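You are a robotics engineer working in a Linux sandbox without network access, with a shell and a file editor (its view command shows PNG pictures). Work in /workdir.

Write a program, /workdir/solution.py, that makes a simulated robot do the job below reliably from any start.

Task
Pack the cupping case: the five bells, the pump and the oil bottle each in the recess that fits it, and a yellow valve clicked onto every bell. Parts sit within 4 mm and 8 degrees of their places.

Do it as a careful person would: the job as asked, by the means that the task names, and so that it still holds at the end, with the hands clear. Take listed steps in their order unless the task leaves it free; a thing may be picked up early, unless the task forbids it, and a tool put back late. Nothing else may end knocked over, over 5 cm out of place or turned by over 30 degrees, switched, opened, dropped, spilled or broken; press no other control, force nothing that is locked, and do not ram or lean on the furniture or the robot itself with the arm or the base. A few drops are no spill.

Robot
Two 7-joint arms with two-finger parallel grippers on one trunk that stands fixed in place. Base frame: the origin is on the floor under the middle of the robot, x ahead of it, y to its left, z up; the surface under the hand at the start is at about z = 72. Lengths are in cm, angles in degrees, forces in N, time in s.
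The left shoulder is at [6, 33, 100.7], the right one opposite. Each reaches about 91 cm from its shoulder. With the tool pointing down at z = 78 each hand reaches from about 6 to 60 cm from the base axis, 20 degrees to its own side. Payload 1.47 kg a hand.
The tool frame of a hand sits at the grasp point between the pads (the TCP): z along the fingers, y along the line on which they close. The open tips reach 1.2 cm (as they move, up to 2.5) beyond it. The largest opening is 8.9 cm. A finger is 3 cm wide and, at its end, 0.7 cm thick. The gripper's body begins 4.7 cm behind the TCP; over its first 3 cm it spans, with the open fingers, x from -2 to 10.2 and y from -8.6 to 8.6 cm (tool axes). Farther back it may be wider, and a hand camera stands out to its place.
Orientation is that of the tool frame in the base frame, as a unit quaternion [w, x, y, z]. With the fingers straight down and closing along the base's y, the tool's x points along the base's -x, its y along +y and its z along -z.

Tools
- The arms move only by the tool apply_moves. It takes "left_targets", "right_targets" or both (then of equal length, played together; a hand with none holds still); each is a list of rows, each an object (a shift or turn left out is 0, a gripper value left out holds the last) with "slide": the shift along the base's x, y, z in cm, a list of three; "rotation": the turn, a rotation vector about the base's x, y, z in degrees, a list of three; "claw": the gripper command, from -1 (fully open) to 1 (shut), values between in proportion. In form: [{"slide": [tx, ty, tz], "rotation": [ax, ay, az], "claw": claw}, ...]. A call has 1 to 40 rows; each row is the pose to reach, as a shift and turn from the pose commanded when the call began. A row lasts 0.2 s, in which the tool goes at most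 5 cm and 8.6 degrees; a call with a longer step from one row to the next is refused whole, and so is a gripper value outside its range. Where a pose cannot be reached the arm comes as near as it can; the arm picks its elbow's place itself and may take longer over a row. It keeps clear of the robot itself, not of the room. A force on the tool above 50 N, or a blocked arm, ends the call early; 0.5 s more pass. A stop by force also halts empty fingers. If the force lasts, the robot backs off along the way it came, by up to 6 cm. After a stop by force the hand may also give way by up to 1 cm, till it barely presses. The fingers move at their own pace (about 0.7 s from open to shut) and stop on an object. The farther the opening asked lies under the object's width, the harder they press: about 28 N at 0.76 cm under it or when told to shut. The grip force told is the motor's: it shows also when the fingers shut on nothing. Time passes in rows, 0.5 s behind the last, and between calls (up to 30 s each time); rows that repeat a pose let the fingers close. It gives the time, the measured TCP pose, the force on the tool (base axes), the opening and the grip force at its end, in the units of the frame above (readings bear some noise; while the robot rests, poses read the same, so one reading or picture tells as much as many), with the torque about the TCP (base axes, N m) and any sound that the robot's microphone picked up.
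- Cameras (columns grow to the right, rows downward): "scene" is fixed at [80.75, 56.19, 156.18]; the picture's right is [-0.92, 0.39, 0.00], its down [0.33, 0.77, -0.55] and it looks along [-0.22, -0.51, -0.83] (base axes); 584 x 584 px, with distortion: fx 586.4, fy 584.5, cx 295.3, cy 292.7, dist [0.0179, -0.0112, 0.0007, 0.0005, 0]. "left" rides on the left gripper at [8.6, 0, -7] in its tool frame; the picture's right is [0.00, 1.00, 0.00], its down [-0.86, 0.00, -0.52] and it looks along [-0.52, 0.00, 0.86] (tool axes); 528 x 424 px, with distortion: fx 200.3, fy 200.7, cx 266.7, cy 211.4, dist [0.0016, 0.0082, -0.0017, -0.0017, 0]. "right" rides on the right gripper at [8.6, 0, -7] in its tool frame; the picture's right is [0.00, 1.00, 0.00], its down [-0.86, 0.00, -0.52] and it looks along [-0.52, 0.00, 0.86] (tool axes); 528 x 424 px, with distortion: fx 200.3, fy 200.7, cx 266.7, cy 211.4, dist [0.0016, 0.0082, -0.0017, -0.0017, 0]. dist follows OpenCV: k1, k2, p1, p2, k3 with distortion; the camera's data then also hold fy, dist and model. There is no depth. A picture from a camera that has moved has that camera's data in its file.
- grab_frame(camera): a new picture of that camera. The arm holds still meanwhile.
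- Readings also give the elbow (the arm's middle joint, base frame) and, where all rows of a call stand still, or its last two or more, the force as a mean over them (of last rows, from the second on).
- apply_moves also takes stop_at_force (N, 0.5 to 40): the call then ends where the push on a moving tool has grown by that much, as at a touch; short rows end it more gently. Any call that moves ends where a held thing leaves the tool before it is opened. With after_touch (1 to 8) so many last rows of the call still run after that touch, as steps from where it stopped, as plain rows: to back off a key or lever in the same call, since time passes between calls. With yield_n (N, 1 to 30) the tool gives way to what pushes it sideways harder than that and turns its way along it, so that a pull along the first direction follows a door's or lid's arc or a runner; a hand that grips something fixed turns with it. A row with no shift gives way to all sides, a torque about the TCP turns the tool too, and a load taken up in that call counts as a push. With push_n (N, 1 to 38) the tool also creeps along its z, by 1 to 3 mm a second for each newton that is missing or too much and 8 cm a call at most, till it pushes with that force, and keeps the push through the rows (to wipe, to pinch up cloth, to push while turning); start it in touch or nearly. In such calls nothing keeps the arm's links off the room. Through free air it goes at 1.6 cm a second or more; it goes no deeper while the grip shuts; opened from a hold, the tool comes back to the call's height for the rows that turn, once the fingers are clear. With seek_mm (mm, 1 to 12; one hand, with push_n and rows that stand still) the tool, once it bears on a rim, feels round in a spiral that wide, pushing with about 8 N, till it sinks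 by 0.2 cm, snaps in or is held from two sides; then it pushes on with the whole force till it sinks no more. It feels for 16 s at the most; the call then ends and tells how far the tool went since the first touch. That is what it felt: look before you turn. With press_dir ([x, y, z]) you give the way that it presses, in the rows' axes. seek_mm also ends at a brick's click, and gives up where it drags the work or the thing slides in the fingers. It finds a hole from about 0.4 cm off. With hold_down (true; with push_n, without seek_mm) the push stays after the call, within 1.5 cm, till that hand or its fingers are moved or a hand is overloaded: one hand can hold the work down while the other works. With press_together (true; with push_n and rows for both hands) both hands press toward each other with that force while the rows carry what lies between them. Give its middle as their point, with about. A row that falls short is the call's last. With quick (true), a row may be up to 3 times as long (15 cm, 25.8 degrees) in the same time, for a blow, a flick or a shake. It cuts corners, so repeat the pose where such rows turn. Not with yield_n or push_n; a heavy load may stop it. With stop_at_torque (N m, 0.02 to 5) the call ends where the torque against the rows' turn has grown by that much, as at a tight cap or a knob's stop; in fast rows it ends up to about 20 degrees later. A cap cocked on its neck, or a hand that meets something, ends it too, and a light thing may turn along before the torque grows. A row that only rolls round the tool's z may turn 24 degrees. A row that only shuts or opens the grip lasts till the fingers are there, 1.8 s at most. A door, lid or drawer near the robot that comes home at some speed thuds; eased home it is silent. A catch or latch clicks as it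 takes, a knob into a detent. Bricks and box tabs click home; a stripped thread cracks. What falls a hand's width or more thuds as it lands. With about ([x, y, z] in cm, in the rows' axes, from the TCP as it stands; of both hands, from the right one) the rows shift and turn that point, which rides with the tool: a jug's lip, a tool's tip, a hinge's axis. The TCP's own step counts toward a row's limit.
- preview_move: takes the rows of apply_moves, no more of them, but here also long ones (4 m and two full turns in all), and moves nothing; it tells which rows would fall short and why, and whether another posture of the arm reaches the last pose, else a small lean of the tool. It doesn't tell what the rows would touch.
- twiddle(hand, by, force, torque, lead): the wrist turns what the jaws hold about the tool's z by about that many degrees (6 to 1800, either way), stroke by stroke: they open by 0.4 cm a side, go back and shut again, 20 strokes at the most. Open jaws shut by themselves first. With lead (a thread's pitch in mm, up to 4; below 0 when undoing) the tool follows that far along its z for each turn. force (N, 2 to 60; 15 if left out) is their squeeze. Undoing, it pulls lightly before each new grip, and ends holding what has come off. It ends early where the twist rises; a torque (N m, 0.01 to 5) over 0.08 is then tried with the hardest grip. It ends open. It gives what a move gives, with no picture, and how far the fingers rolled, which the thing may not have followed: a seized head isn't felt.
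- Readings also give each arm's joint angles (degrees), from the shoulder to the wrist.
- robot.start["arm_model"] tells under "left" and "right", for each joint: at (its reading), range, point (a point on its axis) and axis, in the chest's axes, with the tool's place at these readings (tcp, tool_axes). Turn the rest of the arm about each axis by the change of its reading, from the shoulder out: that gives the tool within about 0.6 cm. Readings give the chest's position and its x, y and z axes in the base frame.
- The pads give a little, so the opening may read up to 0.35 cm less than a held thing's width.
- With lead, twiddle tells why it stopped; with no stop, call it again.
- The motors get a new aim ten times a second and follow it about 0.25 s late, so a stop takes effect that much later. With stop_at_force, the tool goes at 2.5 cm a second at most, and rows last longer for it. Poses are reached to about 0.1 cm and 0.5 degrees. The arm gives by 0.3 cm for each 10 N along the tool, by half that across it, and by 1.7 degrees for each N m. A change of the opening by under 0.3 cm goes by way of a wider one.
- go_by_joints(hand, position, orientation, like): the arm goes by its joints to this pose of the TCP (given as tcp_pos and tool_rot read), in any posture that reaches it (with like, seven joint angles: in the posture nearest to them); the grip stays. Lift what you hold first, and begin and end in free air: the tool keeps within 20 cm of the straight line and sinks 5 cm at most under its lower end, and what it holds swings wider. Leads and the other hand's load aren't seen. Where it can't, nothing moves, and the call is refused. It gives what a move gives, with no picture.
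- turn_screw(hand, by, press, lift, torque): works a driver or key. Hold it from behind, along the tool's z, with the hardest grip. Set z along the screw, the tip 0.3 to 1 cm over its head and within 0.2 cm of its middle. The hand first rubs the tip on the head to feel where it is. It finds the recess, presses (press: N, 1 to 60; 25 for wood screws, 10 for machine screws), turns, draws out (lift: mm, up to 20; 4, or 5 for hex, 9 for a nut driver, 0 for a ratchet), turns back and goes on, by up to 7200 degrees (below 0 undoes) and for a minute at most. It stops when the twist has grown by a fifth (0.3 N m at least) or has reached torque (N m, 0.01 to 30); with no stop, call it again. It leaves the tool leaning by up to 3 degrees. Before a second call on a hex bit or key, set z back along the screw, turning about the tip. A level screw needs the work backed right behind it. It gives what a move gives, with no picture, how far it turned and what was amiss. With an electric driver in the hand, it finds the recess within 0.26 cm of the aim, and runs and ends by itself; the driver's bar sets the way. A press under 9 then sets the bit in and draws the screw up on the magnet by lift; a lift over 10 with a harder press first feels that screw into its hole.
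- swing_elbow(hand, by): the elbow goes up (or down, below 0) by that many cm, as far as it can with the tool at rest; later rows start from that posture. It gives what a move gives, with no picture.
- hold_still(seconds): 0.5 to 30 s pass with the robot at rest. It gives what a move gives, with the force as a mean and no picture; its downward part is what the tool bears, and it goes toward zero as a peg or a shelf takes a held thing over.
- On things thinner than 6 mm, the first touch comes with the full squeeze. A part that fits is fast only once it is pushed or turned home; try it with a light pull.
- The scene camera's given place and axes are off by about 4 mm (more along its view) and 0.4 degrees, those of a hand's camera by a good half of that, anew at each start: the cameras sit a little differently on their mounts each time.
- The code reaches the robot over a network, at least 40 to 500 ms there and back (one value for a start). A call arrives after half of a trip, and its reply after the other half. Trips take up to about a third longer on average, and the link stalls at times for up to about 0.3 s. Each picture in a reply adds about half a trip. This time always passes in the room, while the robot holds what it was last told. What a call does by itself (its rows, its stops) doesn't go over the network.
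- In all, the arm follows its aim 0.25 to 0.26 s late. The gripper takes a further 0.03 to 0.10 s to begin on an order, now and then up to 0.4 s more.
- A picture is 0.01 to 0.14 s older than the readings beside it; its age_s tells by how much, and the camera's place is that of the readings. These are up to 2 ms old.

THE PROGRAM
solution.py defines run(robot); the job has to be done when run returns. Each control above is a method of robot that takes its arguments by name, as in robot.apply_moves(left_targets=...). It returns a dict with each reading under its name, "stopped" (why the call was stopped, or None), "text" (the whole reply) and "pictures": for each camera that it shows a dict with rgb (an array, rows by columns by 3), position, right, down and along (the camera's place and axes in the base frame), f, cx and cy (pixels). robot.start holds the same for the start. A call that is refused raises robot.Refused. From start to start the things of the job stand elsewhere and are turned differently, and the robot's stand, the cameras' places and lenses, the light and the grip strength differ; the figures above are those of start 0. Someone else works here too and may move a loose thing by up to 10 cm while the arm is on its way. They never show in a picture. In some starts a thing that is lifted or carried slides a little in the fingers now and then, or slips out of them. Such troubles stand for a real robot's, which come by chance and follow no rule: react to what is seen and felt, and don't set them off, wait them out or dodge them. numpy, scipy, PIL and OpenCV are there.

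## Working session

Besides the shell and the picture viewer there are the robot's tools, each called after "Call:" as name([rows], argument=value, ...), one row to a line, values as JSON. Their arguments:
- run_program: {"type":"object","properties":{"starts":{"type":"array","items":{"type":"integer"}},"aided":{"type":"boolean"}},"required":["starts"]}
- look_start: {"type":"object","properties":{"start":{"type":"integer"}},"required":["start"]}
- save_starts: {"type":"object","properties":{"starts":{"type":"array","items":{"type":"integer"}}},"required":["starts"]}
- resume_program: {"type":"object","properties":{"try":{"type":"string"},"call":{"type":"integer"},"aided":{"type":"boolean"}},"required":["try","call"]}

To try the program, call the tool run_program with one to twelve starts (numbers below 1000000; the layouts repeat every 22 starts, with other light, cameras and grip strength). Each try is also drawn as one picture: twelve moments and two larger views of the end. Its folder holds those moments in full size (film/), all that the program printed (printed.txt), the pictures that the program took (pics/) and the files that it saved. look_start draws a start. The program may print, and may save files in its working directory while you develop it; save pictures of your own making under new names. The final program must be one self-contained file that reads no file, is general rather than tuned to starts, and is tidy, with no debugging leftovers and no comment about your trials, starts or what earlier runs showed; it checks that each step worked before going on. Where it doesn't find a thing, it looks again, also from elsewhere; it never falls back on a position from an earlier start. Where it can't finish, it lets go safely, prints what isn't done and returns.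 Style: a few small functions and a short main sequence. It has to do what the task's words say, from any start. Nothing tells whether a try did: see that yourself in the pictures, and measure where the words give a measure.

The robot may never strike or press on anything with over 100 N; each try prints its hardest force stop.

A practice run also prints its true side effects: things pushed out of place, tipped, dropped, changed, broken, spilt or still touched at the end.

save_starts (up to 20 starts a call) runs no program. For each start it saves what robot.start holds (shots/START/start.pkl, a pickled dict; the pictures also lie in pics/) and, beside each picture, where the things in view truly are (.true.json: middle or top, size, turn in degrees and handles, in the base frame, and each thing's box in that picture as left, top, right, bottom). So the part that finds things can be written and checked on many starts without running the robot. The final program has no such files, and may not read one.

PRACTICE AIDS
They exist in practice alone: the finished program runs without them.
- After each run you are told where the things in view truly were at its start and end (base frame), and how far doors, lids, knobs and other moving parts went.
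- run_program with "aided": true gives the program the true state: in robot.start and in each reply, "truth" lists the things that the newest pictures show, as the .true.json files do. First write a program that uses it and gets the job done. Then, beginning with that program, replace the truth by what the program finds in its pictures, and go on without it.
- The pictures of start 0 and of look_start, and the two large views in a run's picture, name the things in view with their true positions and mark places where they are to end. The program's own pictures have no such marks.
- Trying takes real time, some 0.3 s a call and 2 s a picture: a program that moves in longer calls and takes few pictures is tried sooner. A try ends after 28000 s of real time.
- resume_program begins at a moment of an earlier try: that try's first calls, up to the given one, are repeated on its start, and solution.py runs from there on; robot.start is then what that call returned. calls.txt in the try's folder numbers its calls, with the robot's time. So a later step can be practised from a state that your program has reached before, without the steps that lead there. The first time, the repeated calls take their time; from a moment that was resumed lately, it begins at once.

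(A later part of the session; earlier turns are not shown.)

View /workdir/runs/032_start330253/film.png

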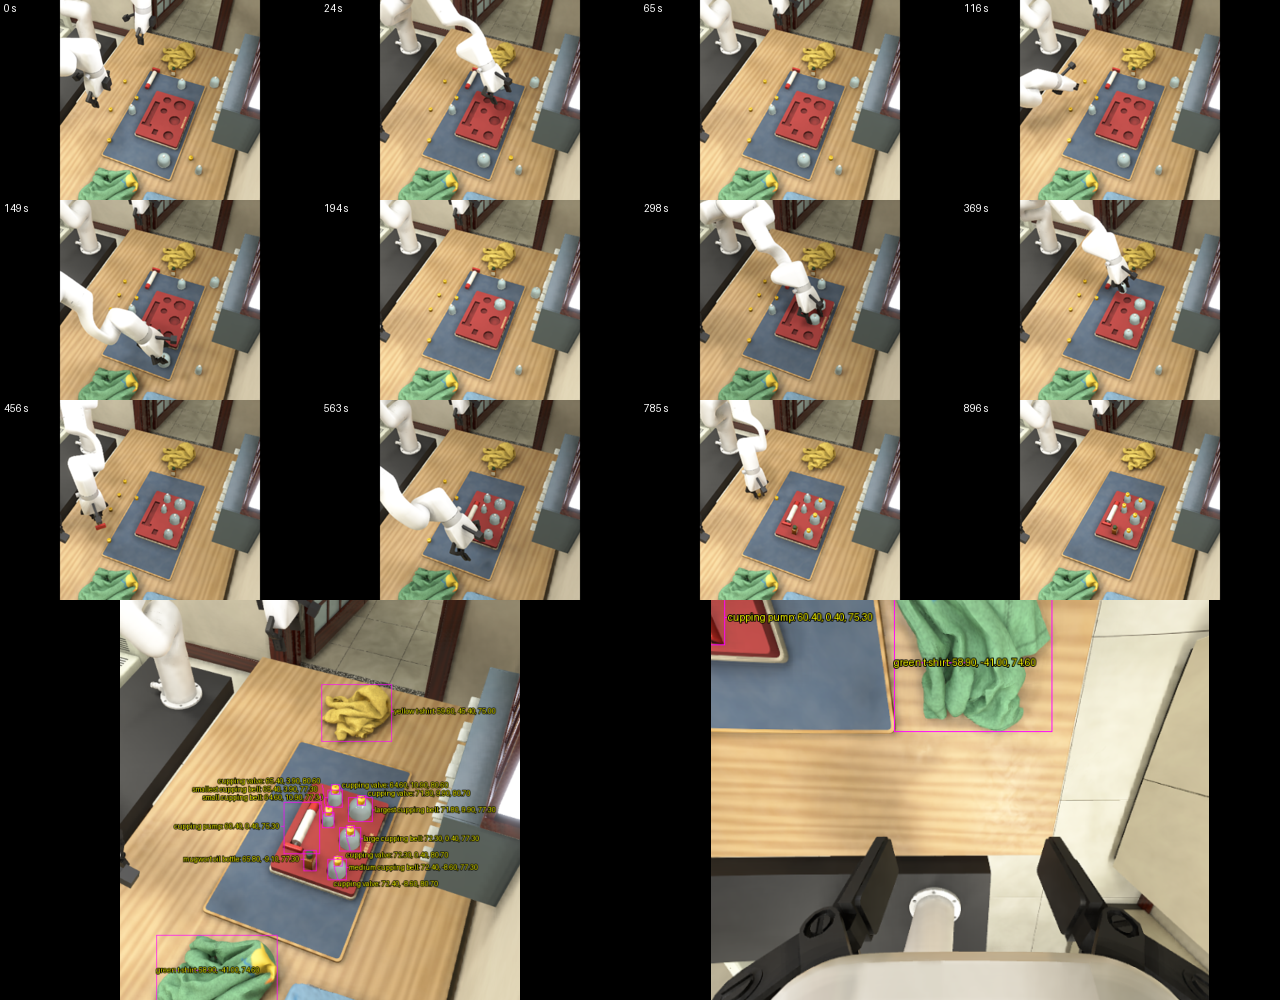

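View /workdir/runs/032_start330345/film.png

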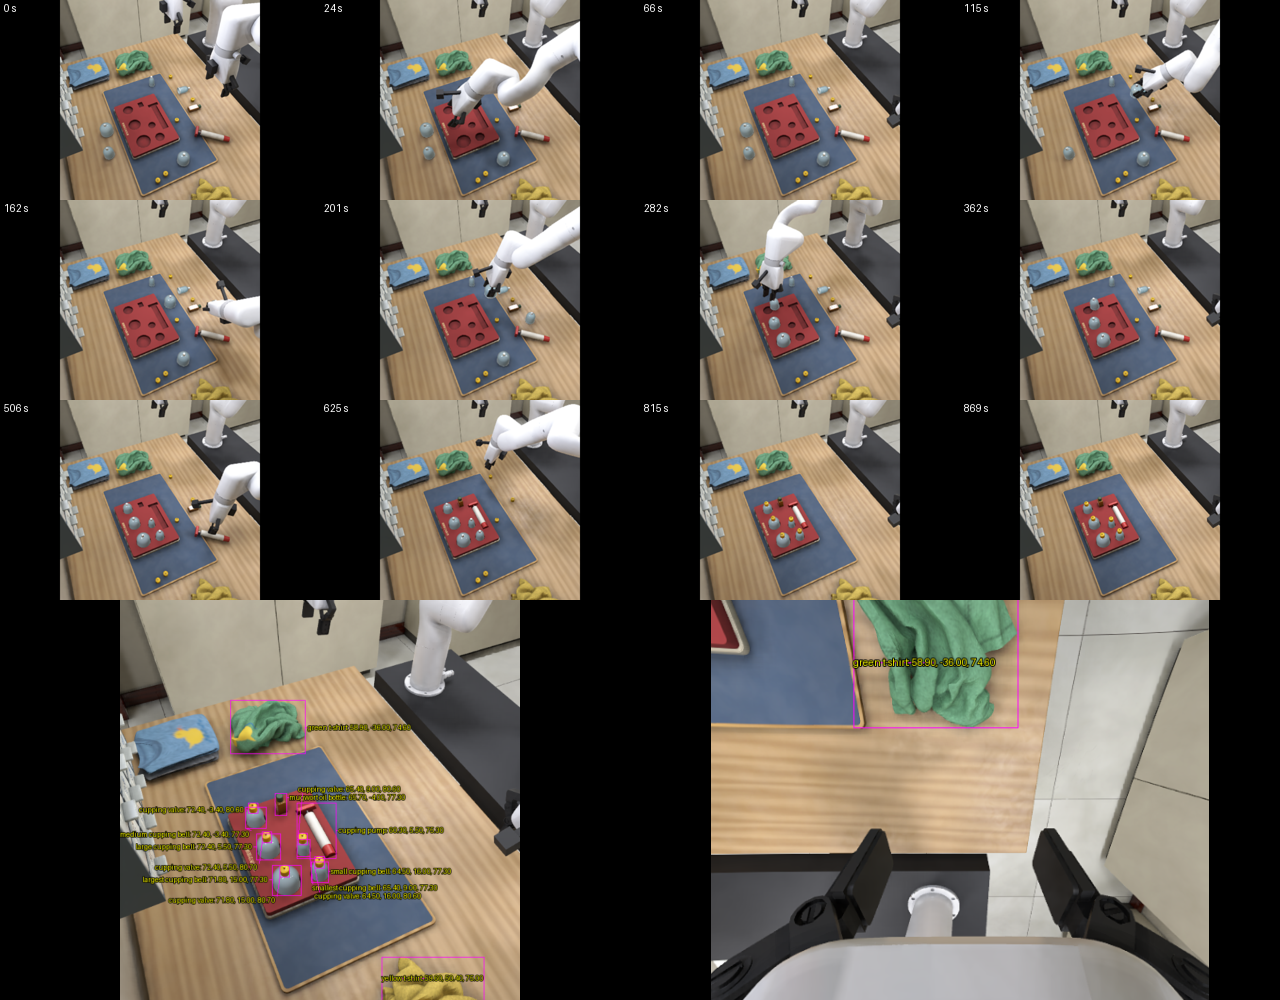

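```bash
cd /workdir; ls dev | head -100; ls runs/032_start330253/pics | grep png | tr '\n' ' '; ls runs/032_start330253/film; cmp solution.py runs/032_start330253/solution.py && cmp solution.py runs/031_start330000/solution.py && echo same-file
```

```text
__pycache__
chaos.py
chaos_solution.py
dev_solution.py
ed.py
ends.py
exp_shove.py
exp_tilt.py
exp_tilt2.py
feat0.pkl
feat1.pkl
feat_a.pkl
feat_b.pkl
fin.py
hts.py
main.py
main_014.py
main_015.py
main_028.py
main_029a.py
main_030.py
main_v20.py
main_v22.py
main_v31.py
p1.py
p2.py
pool.pkl
see.py
seq.py
st.py
t1.py
t10.py
t11.py
t12.py
t13.py
t14.py
t15.py
t16.py
t17.py
t18.py
t19.py
t2.py
t20.py
t21.py
t22.py
t23.py
t3.py
t30.py
t31.py
t32.py
t33.py
t34.py
t35.py
t36.py
t37.py
t38.py
t39.py
t4.py
t40.py
t41.py
t42.py
t43.py
t44.py
t5.py
t5b.py
t6.py
t7.py
t8.py
t9.py
table0.pkl
table11.pkl
table17.pkl
table18.pkl
table27.pkl
table3.pkl
table31.pkl
table36.pkl
table37.pkl
table4.pkl
table6.pkl
table9.pkl
unused.py
util.py
valves.pkl
valves0.pkl
valves1.pkl
wrap.py
000_left.png 000_right.png 000_scene.png 008_left.png 012_left.png 014_left.png 017_left.png 019_left.png 022_left.png 024_left.png 028_right.png 031_right.png 033_right.png 036_right.png 039_right.png 041_right.png 047_right.png 059_right.png 068_right.png 077_right.png 088_right.png 098_right.png 104_left.png 109_left.png 111_left.png 113_left.png 116_left.png 119_left.png 121_left.png 125_right.png 127_right.png 129_right.png 131_right.png 134_right.png 136_right.png 141_left.png 151_left.png 162_left.png 167_left.png 177_left.png 190_left.png 196_left.png 206_left.png 215_left.png 221_right.png 230_right.png 240_right.png 246_left.png 271_left.png 280_left.png 289_left.png 294_left.png 305_left.png 316_left.png 329_left.png 331_left.png 333_left.png 335_left.png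 338_left.png 340_left.png 343_right.png 346_right.png 348_right.png 350_right.png 352_right.png 354_right.png 359_left.png 368_left.png 378_left.png 383_right.png 392_right.png 402_right.png 406_left.png 416_left.png 425_left.png 429_right.png 440_right.png 449_right.png 453_left.png 463_left.png 472_left.png 476_right.png 486_right.png 495_right.png 498_left.png 500_left.png 502_left.png 504_left.png 507_left.png 509_left.png 513_right.png 515_right.png 517_right.png 519_right.png 521_right.png 523_right.png 00_0s.png
01_24s.png
02_65s.png
03_116s.png
04_149s.png
05_194s.png
06_298s.png
07_369s.png
08_456s.png
09_563s.png
10_785s.png
11_896s.png
same-file
```

```bash
cd /workdir/runs; grep -H -v "The case is packed" 03[12]_start*/printed.txt | sed 's#/printed.txt##'; echo; grep -l "The case is packed" 03[12]_start*/printed.txt | wc -l; cd ..; python -m py_compile solution.py && cmp solution.py dev/main_v31.py && echo "final file intact"; grep -n -E "open\(|pickle|truth|\.load\(|imread" solution.py
```

```text
031_start330023:Looking again: the fingers did not close on the valve.
031_start330069:Looking again: the fingers did not close on the valve.
031_start330092:Looking again: the 5.8 cm bell slipped out of the fingers.
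031_start330115:Looking again: the 5.1 cm bell is not where it was.
031_start330115:Looking again: no loose 5.1 cm bell is in sight.
031_start330161:Looking again: the 5.8 cm bell slipped out of the fingers.
031_start330184:Looking again: the oil bottle is not where it was.
031_start330207:Looking again: the 5.1 cm bell is not where it was.
031_start330230:Looking again: the 4.4 cm bell is not where it was.
032_start330253:Looking again: the 5.1 cm bell is not where it was.
032_start330253:Looking again: no loose oil bottle is in sight.
032_start330276:Looking again: the fingers did not close on the valve.
032_start330345:Looking again: the 4.4 cm bell slipped out of the fingers.
032_start330483:Looking again: the fingers did not close on the valve.

22
final file intact
```

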